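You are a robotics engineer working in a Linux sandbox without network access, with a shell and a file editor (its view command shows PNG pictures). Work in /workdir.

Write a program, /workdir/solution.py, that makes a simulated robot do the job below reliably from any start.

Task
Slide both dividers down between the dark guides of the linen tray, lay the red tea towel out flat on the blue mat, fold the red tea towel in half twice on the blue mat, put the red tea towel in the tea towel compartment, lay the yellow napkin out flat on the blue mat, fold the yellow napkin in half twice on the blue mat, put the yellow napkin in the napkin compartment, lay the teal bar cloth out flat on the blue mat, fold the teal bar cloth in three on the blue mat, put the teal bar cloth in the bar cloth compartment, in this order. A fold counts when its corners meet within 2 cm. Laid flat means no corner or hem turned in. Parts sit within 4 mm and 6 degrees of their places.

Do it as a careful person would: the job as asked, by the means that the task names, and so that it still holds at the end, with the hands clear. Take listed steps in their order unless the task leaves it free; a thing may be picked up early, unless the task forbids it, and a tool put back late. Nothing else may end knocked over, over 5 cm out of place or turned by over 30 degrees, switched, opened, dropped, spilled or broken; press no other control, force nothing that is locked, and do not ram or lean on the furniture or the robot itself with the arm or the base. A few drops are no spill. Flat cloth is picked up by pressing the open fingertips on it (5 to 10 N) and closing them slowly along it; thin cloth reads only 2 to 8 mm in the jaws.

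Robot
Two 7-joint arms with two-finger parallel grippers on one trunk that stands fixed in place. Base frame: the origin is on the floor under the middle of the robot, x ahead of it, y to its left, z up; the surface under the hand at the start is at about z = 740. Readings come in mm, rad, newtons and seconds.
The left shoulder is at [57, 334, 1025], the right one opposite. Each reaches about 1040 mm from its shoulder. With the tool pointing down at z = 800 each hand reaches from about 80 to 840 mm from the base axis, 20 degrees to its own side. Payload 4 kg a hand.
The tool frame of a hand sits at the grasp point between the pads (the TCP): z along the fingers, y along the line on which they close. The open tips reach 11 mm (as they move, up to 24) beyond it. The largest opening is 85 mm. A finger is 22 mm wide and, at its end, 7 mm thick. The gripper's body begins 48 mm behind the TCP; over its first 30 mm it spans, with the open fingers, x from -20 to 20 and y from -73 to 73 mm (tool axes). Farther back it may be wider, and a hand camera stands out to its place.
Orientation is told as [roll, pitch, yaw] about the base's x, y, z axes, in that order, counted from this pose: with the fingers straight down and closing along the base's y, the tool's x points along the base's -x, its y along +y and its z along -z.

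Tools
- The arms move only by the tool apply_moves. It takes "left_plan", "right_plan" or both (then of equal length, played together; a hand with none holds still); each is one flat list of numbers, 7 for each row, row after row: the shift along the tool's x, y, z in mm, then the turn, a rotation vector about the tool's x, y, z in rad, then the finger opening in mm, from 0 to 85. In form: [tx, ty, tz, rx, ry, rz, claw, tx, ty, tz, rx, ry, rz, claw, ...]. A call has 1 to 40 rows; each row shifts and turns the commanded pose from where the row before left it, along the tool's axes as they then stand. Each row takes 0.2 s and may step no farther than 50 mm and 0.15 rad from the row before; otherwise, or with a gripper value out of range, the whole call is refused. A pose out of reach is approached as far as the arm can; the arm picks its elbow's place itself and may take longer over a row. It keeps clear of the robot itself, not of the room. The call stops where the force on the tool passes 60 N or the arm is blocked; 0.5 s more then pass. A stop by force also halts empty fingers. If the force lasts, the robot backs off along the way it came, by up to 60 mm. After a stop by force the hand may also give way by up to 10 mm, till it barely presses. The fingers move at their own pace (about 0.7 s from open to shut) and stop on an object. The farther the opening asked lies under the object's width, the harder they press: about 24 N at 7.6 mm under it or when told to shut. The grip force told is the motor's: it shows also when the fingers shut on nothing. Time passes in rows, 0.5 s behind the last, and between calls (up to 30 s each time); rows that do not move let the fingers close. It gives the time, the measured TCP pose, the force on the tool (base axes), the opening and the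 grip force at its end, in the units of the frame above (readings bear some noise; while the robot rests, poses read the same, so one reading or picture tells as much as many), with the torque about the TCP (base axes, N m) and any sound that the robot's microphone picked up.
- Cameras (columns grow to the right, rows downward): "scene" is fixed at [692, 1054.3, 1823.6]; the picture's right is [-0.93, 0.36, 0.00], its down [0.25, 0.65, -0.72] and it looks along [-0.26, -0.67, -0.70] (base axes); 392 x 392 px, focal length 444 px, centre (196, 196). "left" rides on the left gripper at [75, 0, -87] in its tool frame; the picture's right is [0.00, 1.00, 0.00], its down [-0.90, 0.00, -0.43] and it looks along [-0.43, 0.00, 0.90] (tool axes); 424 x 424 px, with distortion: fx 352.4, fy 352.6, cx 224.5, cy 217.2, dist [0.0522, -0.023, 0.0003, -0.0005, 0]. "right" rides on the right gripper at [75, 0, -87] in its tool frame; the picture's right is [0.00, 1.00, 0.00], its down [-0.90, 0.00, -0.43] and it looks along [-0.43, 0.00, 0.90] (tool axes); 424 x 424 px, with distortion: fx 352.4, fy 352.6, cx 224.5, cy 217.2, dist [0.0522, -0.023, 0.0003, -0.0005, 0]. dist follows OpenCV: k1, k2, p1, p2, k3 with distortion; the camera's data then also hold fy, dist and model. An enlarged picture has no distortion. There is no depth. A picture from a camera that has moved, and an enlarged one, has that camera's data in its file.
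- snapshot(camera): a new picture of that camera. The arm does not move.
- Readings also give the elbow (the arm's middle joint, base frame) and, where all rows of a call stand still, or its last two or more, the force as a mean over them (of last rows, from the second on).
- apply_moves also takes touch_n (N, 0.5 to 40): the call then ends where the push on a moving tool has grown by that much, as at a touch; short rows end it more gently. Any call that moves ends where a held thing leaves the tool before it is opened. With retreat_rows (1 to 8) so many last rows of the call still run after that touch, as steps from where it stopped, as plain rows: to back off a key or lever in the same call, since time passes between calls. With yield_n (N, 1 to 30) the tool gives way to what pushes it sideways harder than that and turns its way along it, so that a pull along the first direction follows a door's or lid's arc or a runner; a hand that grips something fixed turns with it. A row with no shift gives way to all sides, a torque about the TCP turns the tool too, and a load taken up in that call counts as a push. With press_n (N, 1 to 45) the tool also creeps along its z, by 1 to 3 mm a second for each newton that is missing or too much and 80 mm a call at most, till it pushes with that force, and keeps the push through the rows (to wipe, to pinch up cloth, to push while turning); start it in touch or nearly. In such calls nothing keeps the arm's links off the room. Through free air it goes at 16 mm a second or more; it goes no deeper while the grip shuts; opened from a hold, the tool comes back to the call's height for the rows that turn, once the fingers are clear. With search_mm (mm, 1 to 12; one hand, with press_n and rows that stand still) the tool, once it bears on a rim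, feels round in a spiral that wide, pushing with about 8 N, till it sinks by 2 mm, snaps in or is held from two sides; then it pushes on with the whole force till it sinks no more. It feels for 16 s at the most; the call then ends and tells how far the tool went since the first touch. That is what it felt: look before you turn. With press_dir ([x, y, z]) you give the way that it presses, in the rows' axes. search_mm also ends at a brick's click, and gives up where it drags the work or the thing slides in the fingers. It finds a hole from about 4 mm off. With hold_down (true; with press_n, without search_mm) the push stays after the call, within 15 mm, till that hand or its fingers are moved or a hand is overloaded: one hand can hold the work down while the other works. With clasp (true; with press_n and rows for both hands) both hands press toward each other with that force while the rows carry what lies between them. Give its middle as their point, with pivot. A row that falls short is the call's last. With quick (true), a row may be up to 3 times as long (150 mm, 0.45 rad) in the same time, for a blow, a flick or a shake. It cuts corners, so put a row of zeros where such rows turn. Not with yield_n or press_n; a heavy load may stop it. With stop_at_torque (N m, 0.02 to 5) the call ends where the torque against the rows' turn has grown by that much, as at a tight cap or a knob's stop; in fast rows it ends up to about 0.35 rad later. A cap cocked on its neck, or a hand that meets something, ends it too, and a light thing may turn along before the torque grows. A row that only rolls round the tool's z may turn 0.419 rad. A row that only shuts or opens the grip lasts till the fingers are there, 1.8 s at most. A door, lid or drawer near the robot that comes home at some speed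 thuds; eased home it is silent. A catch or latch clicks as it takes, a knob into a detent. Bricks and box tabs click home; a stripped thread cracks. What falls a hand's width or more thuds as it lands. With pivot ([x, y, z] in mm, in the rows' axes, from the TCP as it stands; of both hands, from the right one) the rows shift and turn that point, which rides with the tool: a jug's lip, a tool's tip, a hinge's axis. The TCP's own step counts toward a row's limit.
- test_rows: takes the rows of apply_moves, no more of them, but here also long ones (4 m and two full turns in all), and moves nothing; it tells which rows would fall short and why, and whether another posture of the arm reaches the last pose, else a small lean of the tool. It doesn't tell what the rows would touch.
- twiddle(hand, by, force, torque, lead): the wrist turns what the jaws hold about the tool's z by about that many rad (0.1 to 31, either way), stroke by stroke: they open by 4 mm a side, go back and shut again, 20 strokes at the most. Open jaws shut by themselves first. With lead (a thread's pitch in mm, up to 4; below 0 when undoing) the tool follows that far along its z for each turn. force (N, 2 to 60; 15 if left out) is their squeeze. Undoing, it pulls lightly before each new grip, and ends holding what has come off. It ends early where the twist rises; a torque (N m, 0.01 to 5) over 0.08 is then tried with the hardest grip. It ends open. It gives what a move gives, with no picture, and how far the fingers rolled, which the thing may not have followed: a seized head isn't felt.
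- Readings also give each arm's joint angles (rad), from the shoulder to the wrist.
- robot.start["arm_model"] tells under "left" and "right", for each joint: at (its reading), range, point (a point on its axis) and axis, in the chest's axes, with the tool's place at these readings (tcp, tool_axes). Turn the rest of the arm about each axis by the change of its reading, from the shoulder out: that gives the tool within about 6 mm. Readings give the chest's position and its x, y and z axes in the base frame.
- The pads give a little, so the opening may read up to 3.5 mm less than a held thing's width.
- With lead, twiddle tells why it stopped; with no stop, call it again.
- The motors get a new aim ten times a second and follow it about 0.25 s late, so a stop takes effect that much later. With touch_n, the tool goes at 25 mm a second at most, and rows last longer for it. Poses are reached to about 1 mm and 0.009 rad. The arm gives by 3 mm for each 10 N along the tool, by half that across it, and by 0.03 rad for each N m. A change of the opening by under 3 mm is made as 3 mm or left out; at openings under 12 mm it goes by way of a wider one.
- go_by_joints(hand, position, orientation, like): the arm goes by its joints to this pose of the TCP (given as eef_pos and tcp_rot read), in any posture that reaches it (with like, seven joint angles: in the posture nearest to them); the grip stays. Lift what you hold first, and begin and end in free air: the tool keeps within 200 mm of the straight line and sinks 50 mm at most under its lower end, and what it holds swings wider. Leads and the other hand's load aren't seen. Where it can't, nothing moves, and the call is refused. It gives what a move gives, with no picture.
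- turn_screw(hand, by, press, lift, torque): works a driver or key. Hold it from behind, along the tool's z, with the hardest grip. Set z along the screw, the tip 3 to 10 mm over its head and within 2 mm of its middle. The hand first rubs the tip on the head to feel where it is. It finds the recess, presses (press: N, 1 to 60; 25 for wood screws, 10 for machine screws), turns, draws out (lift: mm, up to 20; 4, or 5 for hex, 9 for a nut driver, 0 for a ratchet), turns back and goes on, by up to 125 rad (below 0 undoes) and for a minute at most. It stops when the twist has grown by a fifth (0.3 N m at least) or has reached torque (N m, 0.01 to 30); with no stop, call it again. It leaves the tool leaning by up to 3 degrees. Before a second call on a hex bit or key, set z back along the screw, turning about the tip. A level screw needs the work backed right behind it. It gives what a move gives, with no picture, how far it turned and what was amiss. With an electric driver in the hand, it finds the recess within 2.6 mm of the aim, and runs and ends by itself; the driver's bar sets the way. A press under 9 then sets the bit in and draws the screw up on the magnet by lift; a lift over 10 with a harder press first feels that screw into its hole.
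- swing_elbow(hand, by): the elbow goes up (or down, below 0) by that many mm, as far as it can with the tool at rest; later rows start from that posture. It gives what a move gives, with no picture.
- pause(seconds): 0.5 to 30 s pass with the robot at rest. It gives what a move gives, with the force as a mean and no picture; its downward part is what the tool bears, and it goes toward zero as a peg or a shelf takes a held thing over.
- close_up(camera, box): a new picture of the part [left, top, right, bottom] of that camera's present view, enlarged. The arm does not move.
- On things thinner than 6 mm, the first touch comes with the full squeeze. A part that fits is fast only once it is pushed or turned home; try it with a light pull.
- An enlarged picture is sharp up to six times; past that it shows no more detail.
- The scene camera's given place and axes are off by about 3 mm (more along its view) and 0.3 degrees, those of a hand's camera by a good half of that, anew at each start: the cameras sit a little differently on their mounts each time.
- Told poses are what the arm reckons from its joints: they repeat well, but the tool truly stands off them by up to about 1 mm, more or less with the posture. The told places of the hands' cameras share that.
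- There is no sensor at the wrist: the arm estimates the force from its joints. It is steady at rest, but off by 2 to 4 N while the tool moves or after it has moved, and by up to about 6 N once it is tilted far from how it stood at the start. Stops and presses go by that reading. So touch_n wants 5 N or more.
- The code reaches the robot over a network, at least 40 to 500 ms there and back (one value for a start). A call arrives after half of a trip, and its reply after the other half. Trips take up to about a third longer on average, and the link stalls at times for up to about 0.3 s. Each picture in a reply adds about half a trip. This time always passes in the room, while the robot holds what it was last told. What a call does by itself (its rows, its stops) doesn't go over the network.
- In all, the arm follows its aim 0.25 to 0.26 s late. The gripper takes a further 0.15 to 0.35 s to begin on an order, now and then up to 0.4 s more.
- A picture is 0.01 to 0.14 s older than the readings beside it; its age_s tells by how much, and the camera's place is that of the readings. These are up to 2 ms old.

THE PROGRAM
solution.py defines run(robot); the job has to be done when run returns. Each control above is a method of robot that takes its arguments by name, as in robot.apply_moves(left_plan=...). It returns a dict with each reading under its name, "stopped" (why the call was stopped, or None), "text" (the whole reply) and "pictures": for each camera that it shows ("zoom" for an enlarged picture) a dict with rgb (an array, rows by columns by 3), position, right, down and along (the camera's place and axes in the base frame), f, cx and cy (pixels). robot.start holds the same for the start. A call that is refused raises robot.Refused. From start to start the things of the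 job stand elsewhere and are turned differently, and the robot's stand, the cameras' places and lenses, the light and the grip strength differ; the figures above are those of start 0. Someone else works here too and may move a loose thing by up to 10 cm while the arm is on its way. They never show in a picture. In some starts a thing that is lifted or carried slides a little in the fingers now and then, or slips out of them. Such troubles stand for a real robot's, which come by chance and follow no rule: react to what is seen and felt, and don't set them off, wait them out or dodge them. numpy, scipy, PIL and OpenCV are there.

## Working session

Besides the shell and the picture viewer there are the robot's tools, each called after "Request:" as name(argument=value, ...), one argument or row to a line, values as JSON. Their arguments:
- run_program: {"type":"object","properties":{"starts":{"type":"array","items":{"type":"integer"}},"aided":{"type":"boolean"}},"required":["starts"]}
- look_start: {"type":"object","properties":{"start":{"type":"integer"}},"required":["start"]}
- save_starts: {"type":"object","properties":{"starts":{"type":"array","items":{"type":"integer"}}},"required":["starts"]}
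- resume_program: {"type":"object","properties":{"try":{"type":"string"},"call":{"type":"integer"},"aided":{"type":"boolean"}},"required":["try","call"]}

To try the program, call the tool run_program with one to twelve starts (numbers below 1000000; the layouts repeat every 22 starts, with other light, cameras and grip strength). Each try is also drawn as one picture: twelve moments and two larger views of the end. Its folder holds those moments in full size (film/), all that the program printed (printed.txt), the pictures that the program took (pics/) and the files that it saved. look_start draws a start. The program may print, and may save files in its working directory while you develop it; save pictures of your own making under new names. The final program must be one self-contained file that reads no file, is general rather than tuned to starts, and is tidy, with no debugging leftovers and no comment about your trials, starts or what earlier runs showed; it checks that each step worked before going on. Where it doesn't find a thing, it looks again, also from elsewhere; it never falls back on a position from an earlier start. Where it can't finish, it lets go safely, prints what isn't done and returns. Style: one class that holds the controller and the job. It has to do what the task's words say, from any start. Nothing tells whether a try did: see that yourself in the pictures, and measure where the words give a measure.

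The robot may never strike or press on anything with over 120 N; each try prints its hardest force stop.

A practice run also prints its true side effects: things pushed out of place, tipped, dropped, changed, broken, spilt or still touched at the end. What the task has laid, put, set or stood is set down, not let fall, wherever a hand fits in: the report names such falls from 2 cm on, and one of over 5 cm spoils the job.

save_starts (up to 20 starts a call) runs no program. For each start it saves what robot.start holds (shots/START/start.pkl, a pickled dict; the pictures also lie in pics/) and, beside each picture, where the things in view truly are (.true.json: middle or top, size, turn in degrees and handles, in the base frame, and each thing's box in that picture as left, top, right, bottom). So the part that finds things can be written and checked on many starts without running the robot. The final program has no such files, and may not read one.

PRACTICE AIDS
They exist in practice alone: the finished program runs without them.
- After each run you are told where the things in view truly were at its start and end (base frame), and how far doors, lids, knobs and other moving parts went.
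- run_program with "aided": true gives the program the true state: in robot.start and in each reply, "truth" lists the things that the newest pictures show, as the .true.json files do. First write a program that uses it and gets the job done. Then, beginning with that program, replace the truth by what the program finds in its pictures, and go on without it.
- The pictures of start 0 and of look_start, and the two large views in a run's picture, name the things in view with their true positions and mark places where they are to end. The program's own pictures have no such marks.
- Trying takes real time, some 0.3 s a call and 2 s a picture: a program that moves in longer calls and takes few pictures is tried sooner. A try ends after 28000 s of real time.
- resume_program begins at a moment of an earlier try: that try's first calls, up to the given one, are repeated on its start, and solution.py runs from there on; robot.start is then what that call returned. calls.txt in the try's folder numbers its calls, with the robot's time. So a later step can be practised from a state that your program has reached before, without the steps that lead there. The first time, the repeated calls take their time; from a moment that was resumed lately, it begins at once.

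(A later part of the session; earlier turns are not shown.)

```bash
cd /workdir; grep -nE "stopp|> |< " runs/061_start94/log.txt | cut -c1-230 | head -90
```

```text
3:[  2    15   16] > find_mat
10:[ 20    38   54] > tray_at [ 545.34 -202.5 ]
13:[ 24    46   65] < tray_at [ 524.57 -210.66  764.      6.28    0.      0.  ]
14:[ 24    46   65] > fit_divider 60.50
15:[ 24    46   65] > tray_has_moved
16:[ 25    46   65] < tray_has_moved False
19:[ 32    54   77] > dividers_in <pic> [696.54 103.42]
20:[ 32    54   78] < dividers_in [[695.18 100.58 766.     1.47   0.     0.  ], [745.1   95.17 766.     1.48   0.     0.  ]]
21:[ 32    54   78] > take_divider right [695.18 100.58 766.     1.47   0.     0.  ] [695.18 100.58 768.    -4.81  -0.04  -0.4 ]
27:[ 38    64   92] < take_divider True
28:[ 38    64   92] > slide_in [0, -0.40] [ 585.07 -210.65  768.  ] -1.57
30:[ 39    70  103] > tray_has_moved
31:[ 40    70  104] < tray_has_moved True
32:[ 40    70  104] < slide_in False
33:[ 40    70  104] > stand_divider right [0, -0.40] [439.43 120.31 762.  ] -1.57
35:[ 42    76  112]     . apply 9 {'touch_n': 8} r[440 129 788] w5.9 F[-0.3 -0.3  2.1] j[ 0.8  1.3 -0.6  0.7  0.8  1.7  0.4] stopped in row 9 (right hand): the force on the tool changed by as much as was asked; the commanded pose 
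39:[ 45    80  117] > tray_has_moved
40:[ 46    80  118] < tray_has_moved True
41:[ 47    80  118] > tray_at [ 591.96 -347.81]
46:[ 55   103  142] < tray_at [ 543.41 -426.52  764.     -0.      0.      0.  ]
49:[ 61   110  150] > dividers_in <pic> [439.43 120.31]
50:[ 61   110  151] < dividers_in [[439.68 123.42 762.     1.57   0.     0.  ]]
51:[ 61   110  151] > take_divider right [439.68 123.42 762.     1.57   0.     0.  ] [439.68 123.42 764.    -1.57   0.     0.  ]
57:[ 67   122  162] < take_divider True
58:[ 67   122  162] > slide_in [0, 0] [ 603.91 -426.65  768.  ] -4.71
59:[ 68   123  164]     . apply 25  r[468  24 872] w0.0 F[0.2 1.1 1.6] j[ 0.3  0.9 -0.9  1.4  0.7  1.2 -0.2] heard: thud stopped in row 5 (right hand): the held thing left the tool; the commanded pose is now the measured one
60:[ 68   123  164] < slide_in False
61:[ 68   123  164] > tray_has_moved
62:[ 69   123  165] < tray_has_moved True
63:[ 70   123  165] > tray_at [ 638.63 -348.69]
70:[ 82   156  198] < tray_at [ 543.26 -426.5   764.     -0.      0.      0.  ]
73:[ 89   164  209] > dividers_in <pic> [745.24  90.39]
74:[ 89   164  209] < dividers_in [[745.34  96.91 766.     1.47   0.     0.  ]]
75:[ 89   164  209] > take_divider right [745.34  96.91 766.     1.47   0.     0.  ] [737.65  17.28 768.    -4.81  -0.04  -0.4 ]
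81:[ 95   174  221] < take_divider True
82:[ 95   174  221] > slide_in [-80, -0.40] [ 603.75 -426.79  768.  ] -4.72
84:[ 96   177  227] > tray_has_moved
85:[ 97   177  228] < tray_has_moved True
86:[ 97   177  228] < slide_in False
87:[ 97   177  228] > stand_divider right [-80, -0.40] [439.43 120.31 762.  ] -4.72
89:[ 99   182  235]     . apply 10 {'touch_n': 8} r[440  32 826] w5.9 F[-2.2 -0.2  2.2] j[ 0.3  0.7 -0.4  1.8 -0.1  0.4 -2.1] stopped in row 3 (right hand): the force on the tool changed by as much as was asked; the commanded pose
93:[102   186  240] > tray_has_moved
94:[103   186  240] < tray_has_moved True
95:[104   186  241] > tray_at [ 611.65 -352.48]
103:[118   222  285] > tray_at [ 573.91 -268.35]
108:[126   245  311] < tray_at [ 543.25 -426.83  764.     -0.      0.      0.  ]
111:[132   253  322] > dividers_in <pic> [439.43 120.31]
112:[132   253  322] < dividers_in [[431.84 117.58 748.31   1.45   0.01   1.48], [466.57  77.95 744.83   1.35  -0.01   1.61]]
113:[132   253  322] > take_divider left [431.84 117.58 748.31   1.45   0.01   1.48] [432.6  117.42 741.35   1.45  -0.08   0.02]
119:[138   266  338] < take_divider True
120:[138   266  338] > turn_on_edge left 0 [439.43 120.31 762.  ]
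128:[145   284  363] < turn_on_edge [70.00, 0.00]
129:[145   284  363] > stand_divider right [70.00, 0.00] [439.43 120.31 762.  ] -1.57
131:[147   291  372]     . apply 9 {'touch_n': 8} r[439  51 790] w5.9 F[-2.4 -0.4  3.8] j[ 0.8  0.8 -0.1  1.5  0.1  0.8  0.7] stopped in row 9 (right hand): the force on the tool changed by as much as was asked; the commanded pose
135:[150   294  377] > tray_has_moved
136:[151   294  377] < tray_has_moved True
137:[152   294  378] > tray_at [ 604.74 -350.13]
145:[166   332  416] > tray_at [ 575.35 -269.01]
150:[174   355  438] < tray_at [ 542.82 -426.56  764.      6.28    0.      0.  ]
153:[180   364  448] > dividers_in <pic> [439.43 120.31]
154:[180   364  449] < dividers_in [[439.66 124.   762.     1.57   0.     0.  ], [481.88  79.62 745.73   1.56  -0.01   1.55]]
155:[180   364  449] > take_divider right [439.66 124.   762.     1.57   0.     0.  ] [439.66 124.   764.    -1.57   0.     0.  ]
161:[186   377  463] < take_divider True
162:[186   377  463] > slide_in [0, 0] [ 603.32 -426.62  768.  ] -4.71
164:[187   382  471] > tray_has_moved
165:[188   382  472] < tray_has_moved True
166:[188   382  472] < slide_in False
167:[188   382  472] > stand_divider right [0, 0] [439.43 120.31 762.  ] -4.71
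169:[190   389  481]     . apply 9 {'touch_n': 8} r[440 120 788] w5.9 F[-0.1  0.2  1.5] j[ 1.1  0.9  0.4  1.3 -0.4  1.  -2.2] stopped in row 9 (right hand): the force on the tool changed by as much as was asked; the commanded pose
173:[193   392  485] > tray_has_moved
174:[194   392  486] < tray_has_moved True
175:[195   392  486] > tray_at [ 601.25 -350.71]
183:[209   427  519] > tray_at [ 571.79 -269.06]
```

```bash
cd /workdir && ls dev && wc -l dev/p*.py && cat solution.py
```

```text
__pycache__
air.py
air_res.sh
base.py
build.sh
corners.py
dbg.py
fake.py
fit_true.py
job.py
job_v1.py
old_p5.txt
p1_head.py
p1_old.txt
p2_core.py
p2_old.txt
p3_tray.py
p4_055.txt
p4_056.txt
p4_060.txt
p4_cloth.py
p4_old.txt
p5_056.txt
p5_060.txt
p5_fold.py
p6_flow.py
peeks.py
rep.sh
res.sh
rows.py
scenes0.png
scenes1.png
sheet.py
show.py
stages.py
t1.py
t2.py
t3.py
t4.py
t5.py
t6.py
t7.py
teal.py
v.png
v2.png
variant.txt
views.py
vis.py
  392 dev/p1_head.py
  279 dev/p2_core.py
  274 dev/p3_tray.py
  389 dev/p4_cloth.py
  177 dev/p5_fold.py
  104 dev/p6_flow.py
   13 dev/peeks.py
 1628 total
import sys; sys.path.insert(0, '/workdir/dev')
from dbg import *
def run(robot):
    n = start_number(); c = Debug(robot); flow_hooks(c, 720)
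    def go():
        c.set_up()
        for slot in SLOTS: c.fit_divider(slot)
        save_state(c)
        try:
            for k in range(3): c.do_cloth(['red', 'yellow', 'teal'][(n + k) % 3])
        except TimeUp: c.log('RES time up')
    guarded(c, go)
```

```bash
cd /workdir && cat dev/p1_head.py dev/p2_core.py
```

```text
"""Fit the dividers into the linen tray, then spread, fold and put away three cloths.

Lengths are in mm and angles in rad, in the base frame.  A pose is the vector
[x, y, z, yaw, lean_x, lean_y]: the place of the shut fingertips, the turn about the vertical
(not wrapped, as the wrist cannot pass its stop) and the way in which the wrist leans over.
"""
import itertools

import cv2
import numpy as np
from scipy import ndimage, optimize
from scipy.spatial.transform import Rotation

HANDS = ("left", "right")
SIDE = {"left": 1, "right": -1}
OTHER = {"left": "right", "right": "left"}
SHOULDER = {"left": np.array([58., 334., 1025.]), "right": np.array([58., -334., 1025.])}
UPPER_ARM, FOREARM, HAND = 421.0, 314.0, 334.0
REACH = (270.0, 715.0)      # shoulder to wrist, with a margin
TIP = 24.5                  # shut fingertips beyond the TCP
CAMERA = np.array([75., 0., -87. - TIP])    # from the fingertips, along the tool's axes
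DOWN = np.diag([-1., 1., -1.])
AHEAD, LEFTWARD = np.eye(2)
OUTWARD = 1.5 * np.pi       # yaw (times SIDE) with the camera on the hand's own side
# Balls that cover a hand: x, y, z from the fingertips along the tool's axes, and the radius.
HAND_BALLS = np.array([[0, 24, -10, 14], [0, -24, -10, 14], [0, 36, -50, 20], [0, -36, -50, 20], [0, 40, -85, 28],
                       [0, -40, -85, 28], [0, 0, -120, 55], [62, 0, -130, 35], [40, 20, -190, 38], [40, -20, -190, 38],
                       [0, 0, -190, 52], [0, 0, -255, 50], [0, 0, -HAND, 55]], float)
# Places on the fingers, opened by 38 mm, that must pass a hanging corner freely.
JAWS = np.array([(x, way * y, z) for way in (1, -1) for x in (-11, 3) for y, z in ((19, 0), (26, 0), (19, -18), (19, -36), (36, -50))], float)
ARM_RADII = np.r_[HAND_BALLS[:, 3], [55.] * 4]

MAT_SIZE = np.array([360., 480.])
MAT_TINT = np.array([-0.27, 0.245])
TRAY = np.array([493., 296., 48.])
INSIDE = np.array([477., 280.])
DIVIDER = np.array([277., 6., 40.])
SLOTS = (60.5, -120.5)      # along the tray, from its middle
CLOTHS = {
    "red": dict(name="red tea towel", size=(412., 273.), thickness=2., leaves=4, compartment=(63.5, 238.5)),
    "yellow": dict(name="yellow napkin", size=(275., 275.), thickness=2., leaves=4, compartment=(-117.5, 57.5)),
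    "teal": dict(name="teal bar cloth", size=(247., 247.), thickness=5., leaves=3, compartment=(-238.5, -123.5)),
}


class Stuck(Exception):
    """A step could not be done."""


# ---------------------------------------------------------------------- geometry

def unit(v):
    v = np.asarray(v, float)
    return v / max(np.linalg.norm(v), 1e-9)


def cross(a, b):
    return a[..., 0] * b[..., 1] - a[..., 1] * b[..., 0]


def normal(v):
    return np.array([-v[1], v[0]])


def heading(angle):
    return np.array([np.cos(angle), np.sin(angle)])


def bearing(v):
    return np.arctan2(v[1], v[0])


def wrapped(angle, period=2 * np.pi):
    return (angle + period / 2) % period - period / 2


def depth_in(polygon, point):
    """How far a point lies inside a polygon; below zero outside it."""
    return cv2.pointPolygonTest(polygon.astype(np.float32), tuple(map(float, point)), True)


def pose_at(xy, z, yaw, lean=(0., 0.)):
    return np.array([xy[0], xy[1], z, yaw, lean[0], lean[1]], float)


def spun(vectors, angle):
    """Vectors turned about the vertical."""
    return Rotation.from_rotvec([0, 0, angle]).apply(vectors)


def tilted(pose, angle):
    """A pose turned about the y axis through its fingertips, with its top forward."""
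    turn = Rotation.from_rotvec([0, angle, 0]) * Rotation.from_rotvec([-pose[5], pose[4], 0])
    up, (_, _, z, w) = turn.apply([0, 0, 1]), turn.as_quat()
    return pose_at(pose, pose[2], pose[3] + 2 * np.arctan(z / w), unit(up[:2]) * np.arccos(min(up[2], 1)))


def at_height(pose, z):
    return pose_at(pose, z, pose[3], pose[4:])


def shifted(pose, by):
    return pose + np.r_[by, np.zeros(6 - len(by))]


def axes_of(pose):
    c, s = np.cos(pose[3]), np.sin(pose[3])
    return cv2.Rodrigues(np.array([-pose[5], pose[4], 0.]))[0] @ np.array([[-c, -s, 0], [-s, c, 0], [0, 0, -1.]])


def wrist_of(hand, pose):
    """The wrist's place as seen from the shoulder."""
    return pose[:3] - HAND * axes_of(pose)[:, 2] - SHOULDER[hand]


def wrist_room(hand, pose):
    """How far the hand may still turn before the last joint meets its stop."""
    turn = SIDE[hand] * (pose[3] - bearing(wrist_of(hand, pose)))
    return min(turn, 2 * np.pi - turn)


def yaws_across(hand, xy, across):
    """The yaws at which a hand's fingers close along a direction, the one with most room first."""
    middle = bearing(np.asarray(xy) - SHOULDER[hand][:2]) + SIDE[hand] * np.pi
    best = middle + wrapped(bearing(across) - np.pi / 2 - middle, np.pi)
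    return best, best - np.copysign(np.pi, best - middle)


def arm_of(hand, pose):
    """The middles of the balls that cover an arm, and by how many mm the pose overtaxes it."""
    axes = axes_of(pose)
    balls = pose[:3] + HAND_BALLS[:, :3] @ axes.T
    span = np.linalg.norm(balls[-1] - SHOULDER[hand])
    toward = (balls[-1] - SHOULDER[hand]) / span
    along = min((span ** 2 + UPPER_ARM ** 2 - FOREARM ** 2) / (2 * span), UPPER_ARM)
    elbow = SHOULDER[hand] + along * toward + np.sqrt(UPPER_ARM ** 2 - along ** 2) * unit([0, 0, 1] - toward[2] * toward)
    bend = np.arccos(np.clip(unit(balls[-1] - elbow) @ axes[:, 2], -1, 1))
    forearm = balls[-1] + np.outer([0.25, 0.5, 0.75, 1], elbow - balls[-1])
    return np.vstack([balls, forearm]), [REACH[0] - span, span - REACH[1], 200 * (bend - 1.92)]


def gap_between(first, second):
    return (np.linalg.norm(first[:, None] - second, axis=2) - ARM_RADII[:, None] - ARM_RADII).min()


def faults(poses, gap=12.0):
    """By how many mm poses are out of reach, or bring the two arms too close together."""
    arms = [arm_of(hand, pose) for hand, pose in poses.items()]
    excess = [value for _, strains in arms for value in strains]
    if len(arms) == 2:
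        excess.append(gap - gap_between(arms[0][0], arms[1][0]))
    return np.maximum(excess, 0)


def tip_rise(opening):
    """How far the fingertips draw back as they open."""
    return 57 * (1 - np.sqrt(1 - (opening / 114 - 0.1) ** 2))


def eased(poses, rocking=1.0):
    """The poses, leaning as little as frees them of faults, and the cost of it (inf if nothing does).

    `rocking` weighs a lean that lifts one fingertip above the other."""
    def leaning(x):
        return {hand: pose + np.r_[0, 0, 0, 0, a * heading(pose[3]) + b / rocking * normal(heading(pose[3]))]
                for (hand, pose), (a, b) in zip(poses.items(), x.reshape(-1, 2))}

    x = np.zeros(2 * len(poses))
    if faults(poses).max() > 0:
        x = optimize.least_squares(lambda x: np.r_[x, faults(leaning(x)) / 2], x, max_nfev=25, xtol=1e-3, ftol=1e-3).x
    leant = leaning(x)
    room = min(wrist_room(hand, pose) for hand, pose in leant.items())
    if faults(leant).max() > 4 or room < 0.05 or np.abs(x).max() > (0.42 if rocking > 10 else 0.9):
        return leant, np.inf
    return leant, x @ x + max(0, 0.4 - room)


def eased_way(stations):
    """Ease each (poses, rocking) of a way; gives the poses and the summed cost."""
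    way, total = [], 0.0
    for poses, rocking in stations:
        poses, cost = eased(poses, rocking)
        way.append(poses)
        total += cost * (4 if rocking > 10 else 1)
        if total == np.inf:
            break
    return way, total


def best_way(drafts, tries=4):
    """Of drafts (stations, price), the eased way that costs least, and its cost."""
    rough = [price + sum(faults(poses).sum() for poses, _ in stations[::2] + stations[-1:]) / 400 for stations, price in drafts]
    best = None, np.inf
    for index in np.argsort(rough):
        stations, price = drafts[index]
        if tries and price < best[1] - 0.05 and min(wrist_room(h, p) for poses, _ in stations for h, p in poses.items()) > 0:
            way, cost = eased_way(stations)
            best = min(best, (way, cost + price), key=lambda option: option[1])
            tries -= 1
    return best


# ---------------------------------------------------------------------- pictures

def project(pic, points):
    """Pixels of points in the base frame."""
    d = np.asarray(points, float) - pic["position"]
    depth = np.maximum(d @ pic["along"], 1.0)
    x, y = d @ pic["right"] / depth, d @ pic["down"] / depth
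    if "dist" in pic:
        k1, k2, p1, p2, k3 = pic["dist"]
        r2 = np.minimum(x * x + y * y, 1.5)
        gain = 1 + r2 * (k1 + r2 * (k2 + r2 * k3))
        x, y = x * gain + 2 * p1 * x * y + p2 * (r2 + 2 * x * x), y * gain + p1 * (r2 + 2 * y * y) + 2 * p2 * x * y
    return np.stack([pic["cx"] + pic["f"] * x, pic["cy"] + pic.get("fy", pic["f"]) * y], -1)


def sample(pic, xy, z):
    """Tint and brightness at a 2-D array of places on a level, and where these are in view."""
    pixels = project(pic, np.dstack([xy, np.broadcast_to(z, xy.shape[:2])])).astype(np.float32) - 0.5
    seen = cv2.remap(pic["clear"], pixels, None, cv2.INTER_NEAREST) > 0
    return cv2.remap(pic["tint"], pixels, None, cv2.INTER_LINEAR), seen


def grid(middle, half, step=1.0):
    spans = [m + np.arange(-h, h, step) for m, h in zip(middle, np.broadcast_to(half, 2))]
    return np.dstack(np.meshgrid(*spans, indexing="ij"))


def tint_of(rgb):
    """Log red/green and log blue/green, counted from the table's grey, and log brightness."""
    level = np.log(cv2.GaussianBlur(rgb.astype(np.float32), (0, 0), 0.7) + 4)
    tint = level[..., [0, 2]] - level[..., 1:2]
    lit = tint[level[..., 1] > np.log(35)]
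    grey = np.array([0.07, -0.06])
    for spread in (0.13, 0.06, 0.04):
        near = np.concatenate([t[np.abs(t - grey).max(1) < spread] for t in (lit, lit - MAT_TINT)])
        if len(near) > 500:
            grey = np.median(near, 0)
    return np.dstack([tint - grey, level[..., 1]]).astype(np.float32)


def colour_masks(tint, colour):
    """Where a colour may be, and where it surely is."""
    red, blue = tint[..., 0], tint[..., 1]
    if colour == "blue":
        near = np.abs(tint[..., :2] - MAT_TINT).max(-1)
        return near < 0.12, near < 0.05
    if colour == "bamboo":
        maybe = (blue < -0.22) & (red < -0.85 * blue) & (red > -0.33 * blue)
        return maybe, maybe & (blue > -0.7)
    if colour == "teal":
        return (red < -0.2) & (blue < 0.02 - 0.25 * red) & (blue > -0.2), (red < -0.45) & (np.abs(blue) < 0.15)
    if colour == "yellow":
        return (blue < -0.2) & (red > 0.02) & (red < -0.75 * blue), (blue < -0.8) & (red < -0.4 * blue) & (red > 0)
    maybe = (blue > -0.16 - 0.15 * red) & (blue < -0.045 + 0.35 * np.maximum(red - 0.03, 0)) & (red > -0.02)
    return maybe, (red > 0.6) & (blue > -0.25)


def distance_to(mask):
    return cv2.distanceTransform((~mask).astype(np.uint8), cv2.DIST_L2, 5)


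def main_part(mask, votes):
    """The joined part of a mask that holds most of the votes, with its holes filled."""
    labels, count = ndimage.label(mask)
    return ndimage.binary_fill_holes(labels == 1 + np.bincount(labels[votes], minlength=count + 2)[1:].argmax())


def patch_of(pic, colour, places, z):
    """The main patch of a colour on a grid of places (None without one), and the grid's seen part."""
    tint, seen = sample(pic, places, z)
    maybe, sure = colour_masks(tint, colour)
    step = np.linalg.norm(places[1, 0] - places[0, 0])
    kernel = np.ones((3, 3), np.uint8)
    sure &= seen
    maybe &= seen & (distance_to(sure) * step < 24)
    maybe = cv2.morphologyEx(cv2.morphologyEx(maybe.astype(np.uint8), cv2.MORPH_OPEN, kernel), cv2.MORPH_CLOSE, kernel)
    patch = main_part(maybe, sure)
    return (patch if (patch & sure).sum() * step ** 2 > 300 else None), seen


def outline_of(mask, places):
    """A patch's outline, anticlockwise, at steps of 1 mm."""
    contour = max(cv2.findContours(mask.astype(np.uint8), cv2.RETR_EXTERNAL, cv2.CHAIN_APPROX_NONE)[0], key=len)[:, 0]
    points = ndimage.gaussian_filter1d(places[contour[:, 1], contour[:, 0]], 1.0, axis=0, mode="wrap")
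    if cross(points, np.roll(points, -1, 0)).sum() < 0:
        points = points[::-1]
    points = np.vstack([points, points[:1]])
    run = np.r_[0, np.cumsum(np.linalg.norm(np.diff(points, axis=0), axis=1))]
    steps = np.arange(0, run[-1], 1.0)
    return np.c_[np.interp(steps, run, points[:, 0]), np.interp(steps, run, points[:, 1])]


def lifted(pic, xy, z, height):
    """The place at another height on the line of sight to a place."""
    eye = pic["position"]
    return eye[:2] + (xy - eye[:2]) * (eye[2] - height) / (eye[2] - z)


def quad_of(outline):
    """The four corners, anticlockwise, of the straight-sided figure that fits an outline, and the worst misfit."""
    quad = cv2.boxPoints(cv2.minAreaRect(outline.astype(np.float32))).astype(float)
    if cross(quad[1] - quad[0], quad[2] - quad[1]) < 0:
        quad = quad[::-1]
    for _ in range(2):
        sides = np.roll(quad, -1, 0) - quad
        off = np.array([cross(unit(side), outline - start) for start, side in zip(quad, sides)])
        lines = []
        for k in range(4):
            points = outline[np.abs(off).argmin(0) == k]
            if len(points) < 10:
                return quad, np.inf
            lines.append(cv2.fitLine(points.astype(np.float32), cv2.DIST_L1, 0, 0.01, 0.01).ravel().astype(float))
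        quad = np.array([a[2:] + a[:2] * cross(b[2:] - a[2:], b[:2]) / cross(a[:2], b[:2])
                         for a, b in zip(np.roll(lines, 1, 0), lines)])
    return quad, np.abs(off).min(0).max()


def meeting_point(eyes, sights):
    """The place nearest to lines of sight, and by how much the worst of them misses it."""
    across = [np.eye(3) - np.outer(unit(sight), unit(sight)) for sight in sights]
    point = np.linalg.solve(np.sum(across, 0), np.sum([a @ eye for a, eye in zip(across, eyes)], 0))
    return point, max(np.linalg.norm(a @ (point - eye)) for a, eye in zip(across, eyes))


def hems_at(tip, eyes, sights):
    """The directions of a hanging corner's two hems that best fit its edges in the views, and the misfit."""
    turns = np.array(list(itertools.product(np.arange(0, np.pi, 0.08), np.arange(-0.7, 0.71, 0.14), np.arange(-0.7, 0.71, 0.1))))
    hems = Rotation.from_euler("ZXY", turns).as_matrix() @ np.array([[1, -1], [0, 0], [1, 1]]) / np.sqrt(2)
    misfit = 0.05 * (turns[:, 1:] ** 2).sum(1)
    for eye, sight in zip(eyes, sights):
        right = unit(np.cross(tip - eye, [0, 0, 1]))
        up = np.cross(right, unit(tip - eye))
        edges = np.array([unit(edge) - unit(sight[0]) for edge in sight[1:]])
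        misfit += ((np.sort(np.arctan2(right @ hems, up @ hems)) - np.sort(np.arctan2(edges @ right, edges @ up))) ** 2).sum(1)
    return hems[misfit.argmin()].T, misfit.min()


# A box is the vector [x, y, z, yaw, pitch, roll].  A view is a camera's place, a level, and the
# points on that level behind the outline of what the camera sees of bamboo.

def box_axes(box):
    return Rotation.from_euler("ZYX", box[3:]).as_matrix()
< truncated lines 345-401 >
...vel = 742.0
        self.tray = None
        self.obstacles = []
        self.random = np.random.default_rng(0)

    # ------------------------------------------------------------------ moving

    def pose(self, hand):
        axes = Rotation.from_euler("xyz", self.reading[hand + "_tcp_rot"]).as_matrix() @ DOWN
        up = -axes[:, 2]
        pose = pose_at(self.reading[hand + "_eef_pos"], 0, 0, unit(up[:2]) * np.arctan2(np.hypot(*up[:2]), up[2]))
        pose[:3] = self.reading[hand + "_eef_pos"] - TIP * up
        closing = DOWN @ axes_of(pose).T @ axes[:, 1]
        by_joint = bearing(wrist_of(hand, pose)) + SIDE[hand] * (np.pi - self.reading[hand + "_joint angles"][6])
        pose[3] = by_joint + wrapped(bearing(closing) - np.pi / 2 - by_joint)
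        return pose

    def poses(self, hands=HANDS):
        return {hand: self.pose(hand) for hand in hands}

    def force(self, hand):
        return np.array(self.reading.get(hand + "_mean force", self.reading[hand + "_force"]))

    def width(self, hand):
        return self.reading[hand + "_gripper_width"]

    def play(self, path, grips=None, **options):
        """Play a list of poses for one or both hands, one row each.  True if it was played to its end."""
        for first in range(0, len(path), 40):
            plans = {}
            for hand in path[0]:
                rows, last = [], self.pose(hand)
                for number, poses in enumerate(path[first:first + 40], first):
                    axes, then = axes_of(last), axes_of(poses[hand])
                    shift = poses[hand][:3] - TIP * then[:, 2] - last[:3] + TIP * axes[:, 2]
                    if grips is not None:
                        self.grip[hand] = np.broadcast_to(grips, len(path))[number]
                    rows += [*axes.T @ shift, *Rotation.from_matrix(axes.T @ then).as_rotvec(), self.grip[hand]]
                    last = poses[hand]
                plans[hand + "_plan"] = [float(value) for value in rows]
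            self.reading = self.robot.apply_moves(**plans, **options)
            if self.reading["stopped"] or "out of reach" in self.reading["text"]:
                return False
        return True

    def path_through(self, stations, step=44.0):
        """Evenly paced rows from where the hands are, straight from station to station."""
        path = [self.poses(stations[0])]
        for station in stations:
            last = path[-1]
            count = 1
            for hand, pose in station.items():
                change, twist = pose - last[hand], 1 + 0.17 * max(pose[4:] @ pose[4:], last[hand][4:] @ last[hand][4:])
                count = max(count, int(np.ceil(max(np.linalg.norm(change[:3]) / step, twist * np.linalg.norm(change[3:]) / 0.135))))
            path += [{hand: last[hand] + (station[hand] - last[hand]) * (k + 1) / count for hand in station} for k in range(count)]
        return path[1:]

    def move(self, *stations, grip=None, step=44.0, **options):
        return self.play(self.path_through(stations, step), grip, **options)

    def nudge(self, hands, by, **options):
        return self.move({hand: shifted(self.pose(hand), by) for hand in hands}, **options)

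    def set_fingers(self, hands, *openings, **options):
        self.play([self.poses(hands)] * len(openings), openings, **options)

    def rest_pose(self, hand):
        return pose_at((400, SIDE[hand] * 400 + SIDE[hand] * max(0, SIDE[hand] * self.mat[1])), self.level + 300, SIDE[hand] * OUTWARD)

    def route(self, goals):
        """Rows to the goals, clear of the table's things and of each other; a hand with no goal makes way."""
        safe = self.level + 95
        now = self.poses()
        rest = {hand: self.rest_pose(hand) for hand in HANDS}
        raised = {hand: at_height(pose, max(pose[2], safe)) for hand, pose in now.items()}

        def parted(poses):
            apart = 30 * unit(poses["left"][:2] - poses["right"][:2]) + [0, 110]
            return {hand: shifted(pose, SIDE[hand] * apart) for hand, pose in poses.items()}

        options = []
        for end in [dict(raised, **goals), dict(rest, **goals)] if len(goals) == 1 else [goals]:
            over = {hand: at_height(pose, max(pose[2], safe)) for hand, pose in end.items()}
            for detour in ([], [parted(raised)], [parted(over)], [parted(raised), parted(over)], [parted(raised), rest, parted(over)]):
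                stations = [raised] + detour + [over, end]
                kept = [s for s, last in zip(stations, [now] + stations) if max(np.abs(s[h] - last[h]).max() for h in HANDS) > 0.01]
                path = self.path_through(kept or [now])
                excess = np.array([faults(poses, 45) for poses in path])
                risk = (excess[:, -1] ** 2).sum() / 150 + np.maximum(excess[:, :-1] - 15, 0).sum() / 30
                options.append((risk + len(path), path))
                if risk < 1:
                    break
        return min(options, key=lambda option: option[0])[1]

    def travel(self, goals, grip=None):
        """Take the hands to their goals, by way of their rest poses if need be.  True once they are there."""
        if grip is not None:
            self.grip.update(dict.fromkeys(goals, grip))
        for again in (False, True):
            if again:
                self.nudge(HANDS, [0, 0, 20])
                for hand in HANDS:
                    self.move({hand: shifted(self.pose(hand), [0, SIDE[hand] * 120])})
                self.move({hand: self.rest_pose(hand) for hand in HANDS})
            path = self.route(goals)
            if not self.play(path) and not self.reading["stopped"]:
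                self.move(path[-1])
            if all(np.linalg.norm(self.pose(hand)[:3] - goal[:3]) < 5 for hand, goal in goals.items()):
                return True
        return False

    def take_posture(self, hand):
        """Bring an arm to its own side, elbow up, with the wrist well clear of its stops."""
        pose = self.rest_pose(hand)
        self.reading = self.robot.go_by_joints(hand=hand, position=(pose[:3] + [0, 0, TIP]).tolist(),
                                               orientation=[0., 0., wrapped(pose[3])], like=[-0.2, 0.2, 0., 1.55, 0., 1.4, -1.57])

    # ------------------------------------------------------------------ seeing

    def develop(self, pic, camera):
        """A picture with its tints, its part that no finger hides, and its camera's true place."""
        pic = dict(pic, camera=camera, tint=tint_of(pic["rgb"]), clear=np.ones(pic["rgb"].shape[:2], np.uint8))
        pic["clear"][[0, -1]] = pic["clear"][:, [0, -1]] = 0
        if camera in HANDS:
            pose = self.pose(camera)
            for way in (1, -1):
                pad = self.width(camera) / 2 - 2
                finger = [(x, way * y, z) for x in (-14, 14) for y, z in ((pad, 0), (pad + 16, 0), (pad, -45), (pad + 45, -50))]
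                pixels = project(pic, pose[:3] + np.array(finger) @ axes_of(pose).T)
                cv2.fillConvexPoly(pic["clear"], cv2.convexHull(np.round(pixels).astype(np.int32)), 0)
            pic = self.remounted(pic, self.mount[camera])
        return pic

    @staticmethod
    def remounted(pic, error):
        axes = np.array([pic["right"], pic["down"], pic["along"]]).T
        right, down, along = (axes @ Rotation.from_rotvec(error[3:] / 1000).as_matrix()).T
        return dict(pic, position=pic["position"] + axes @ error[:3], right=right, down=down, along=along)

    def picture(self, camera):
        return self.develop(self.robot.snapshot(camera=camera)["pictures"][camera], camera)

    def view_poses(self, hands, middle, apart=130.0, height=330.0):
        """Poses high over a place, from which each camera looks in from its hand's own side."""
        return eased({hand: pose_at(middle + [0, SIDE[hand] * apart], self.level + height, SIDE[hand] * OUTWARD) for hand in hands})[0]

    def mat_rim(self, pic, reach):
        """Points of the mat's rim in a picture, as lines of sight in the camera's axes, and their sides."""
        sights, sides = [], []
        across = np.arange(-reach, reach + 0.1, 0.25)
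        for side in range(4):
            out = heading(self.mat_turn + side * np.pi / 2)
            depth, length = MAT_SIZE[side % 2] / 2, MAT_SIZE[1 - side % 2] / 2
            feet = self.mat + depth * out + np.arange(10 - length, length - 9, 8)[:, None] * normal(out)
            tint, seen = sample(pic, feet[:, None] + across[:, None] * out, self.level)
            blue = tint[..., :2] @ MAT_TINT / (MAT_TINT @ MAT_TINT)
            odd = np.abs(cross(tint[..., :2], unit(MAT_TINT))).max(1)
            inner, outer = blue[:, :8].mean(1), blue[:, -8:].mean(1)
            good = seen.all(1) & (np.abs(inner - 1) < 0.2) & (np.abs(outer) < 0.2) & (odd < 0.08)
            share = (blue > (inner * 0.55 + outer * 0.45)[:, None]).mean(1)
            rim = feet[good] + (2 * share[good, None] - 1) * reach * out
            rays = np.c_[rim, np.full(len(rim), self.level)] - pic["position"]
            sights.append(rays @ np.array([pic["right"], pic["down"], pic["along"]]).T)
            sides += [side] * len(rim)
        return np.vstack(sights), np.array(sides, int)

    def fit_mat(self, pics):
        """Fit the mat's place, and how each hand's camera sits on its mount, to the mat's rim."""
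        for reach in (14, 5):
            rims = [self.mat_rim(self.remounted(pic, self.mount[pic["camera"]]), reach) for pic in pics]

            def misfit(x):
                errors = [x[3:4] / 3, x[4:] / np.tile([0.5] * 3 + [0.8] * 3, 2)]
                for pic, (sights, sides) in zip(pics, rims):
                    cam = self.remounted(pic, x[4:].reshape(2, 6)[HANDS.index(pic["camera"])])
                    rays = sights @ np.array([cam["right"], cam["down"], cam["along"]])
                    out = heading(x[2] / 1000 + sides * np.pi / 2).T
                    from_outside = out @ (cam["position"][:2] - x[:2]) > MAT_SIZE[sides % 2] / 2
                    drop = self.level - 2 * from_outside - cam["position"][2]
                    points = cam["position"][:2] + rays[:, :2] * (drop / rays[:, 2])[:, None]
                    blur = x[3] * drop / 400
                    errors.append((((points - x[:2]) * out).sum(1) - MAT_SIZE[sides % 2] / 2 - blur) / 1.5)
                return np.concatenate(errors)

            if len(set(np.concatenate([sides for _, sides in rims]))) < 3:
                return False
            guess = np.r_[self.mat, self.mat_turn * 1000, 0, self.mount["left"], self.mount["right"]]
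            x = optimize.least_squares(misfit, guess, loss="soft_l1").x
            self.mat, self.mat_turn = x[:2], x[2] / 1000
            self.mount = dict(zip(HANDS, x[4:].reshape(2, 6)))
        return True

    def feel_level(self):
        """Learn the mat's height by setting both hands' fingertips on it."""
        poses = {hand: pose_at(self.mat + [0, SIDE[hand] * 90], self.level + 25, SIDE[hand] * OUTWARD) for hand in HANDS}
        self.travel(poses, 20)
        self.set_fingers(HANDS, *[20] * 14, press_n=8)
        pressed = [self.pose(hand)[2] for hand in HANDS if self.force(hand)[2] > 5]
        if pressed:
            self.level = min(pressed) + 0.5

    def find_mat(self):
        """Find the mat, and use its rim to learn how the hands' cameras really sit."""
        places = grid((500, 0), (400, 800), 2.0)
        pics = [self.picture(camera) for camera in ("scene",) + HANDS]
        for _ in range(4):
            patches = [patch_of(pic, "blue", places, self.level)[0] for pic in pics]
            blue = np.any([np.zeros(places.shape[:2], bool)] + [p for p in patches if p is not None], 0)
            if blue.any():
                middle, size, turn = cv2.minAreaRect(places[blue].astype(np.float32))
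                self.mat, self.mat_turn = np.array(middle), wrapped(np.radians(turn), np.pi / 2)
                if np.abs(np.sort(size) - MAT_SIZE).max() < 25:
                    break
            self.travel(self.view_poses(HANDS, self.mat))
            pics = [self.picture(hand) for hand in HANDS]
        else:
            raise Stuck("the blue mat is not to be seen")
        self.feel_level()
        pics = []
        for x, y, height, yaw in ((130, 215, 105, 1.5), (40, 130, 285, 1.0), (-110, 225, 105, 0.5), (-40, 170, 285, 1.5)):
            poses = {hand: pose_at(self.mat + [x, SIDE[hand] * y], self.level + height, SIDE[hand] * yaw * np.pi) for hand in HANDS}
            self.travel(eased(poses)[0], 85)
            pics += [self.picture(hand) for hand in HANDS]
        if not self.fit_mat(pics):
            raise Stuck("the rim of the blue mat is not to be seen")

    def on_mat(self, points, margin=0.0):
        along = heading(self.mat_turn)
        return (np.abs((points - self.mat) @ np.c_[along, normal(along)]) < MAT_SIZE / 2 + margin).all(-1)

    def shape_in(self, pics, colour, middle):
        """A cloth's outline where all the pictures agree on it, or None."""
        places = grid(middle, 300)
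        views = [(pic, *patch_of(pic, colour, places, self.level + 2)) for pic in pics]
        views = [view for view in views if view[1] is not None]
        if not views:
            return None
        seen = np.any([seen for _, _, seen in views], 0)
        mask = seen & np.all([patch | ~ndimage.binary_erosion(seen, iterations=3) for _, patch, seen in views], 0)
        mask &= np.any([patch for _, patch, _ in views], 0)
        if mask.sum() < 1000:
            return None
        mask = main_part(mask, mask)
        seen[[0, -1]] = seen[:, [0, -1]] = False
        return dict(outline=outline_of(mask, places), area=mask.sum(), middle=places[mask].mean(0),
                    whole=not (mask & ndimage.binary_dilation(~seen, iterations=4)).any())

    def sightings(self, spotted):
        """Rough places of a thing: by the scene camera, then by looking the table over."""
        places = grid((560, self.mat[1]), (360, 680), 3.0)
        for spot in [None] + list(itertools.product((620, 380), (-60, 330, -400, 120, 560))):
            camera = "scene" if spot is None else HANDS[int(self.mat[1] + spot[1] < 0)]
            if spot is not None:
                self.travel(self.view_poses([camera], np.array([spot[0], self.mat[1] + spot[1]]), 40), 85)
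            mask = spotted(self.picture(camera), places)
            if mask is not None:
                yield places[mask].mean(0)

    def look_at_mat(self, colour):
        """The shape of a cloth that lies on the mat, from both hands' cameras; None if it is not there."""
        middle = self.mat
        for _ in range(2):
            self.travel(self.view_poses(HANDS, middle), 85)
            shape = self.shape_in([self.picture(hand) for hand in HANDS], colour, middle)
            if shape is None or not self.on_mat(shape["middle"]):
                return None
            if shape["whole"]:
                break
            middle = shape["middle"]
        return shape
```

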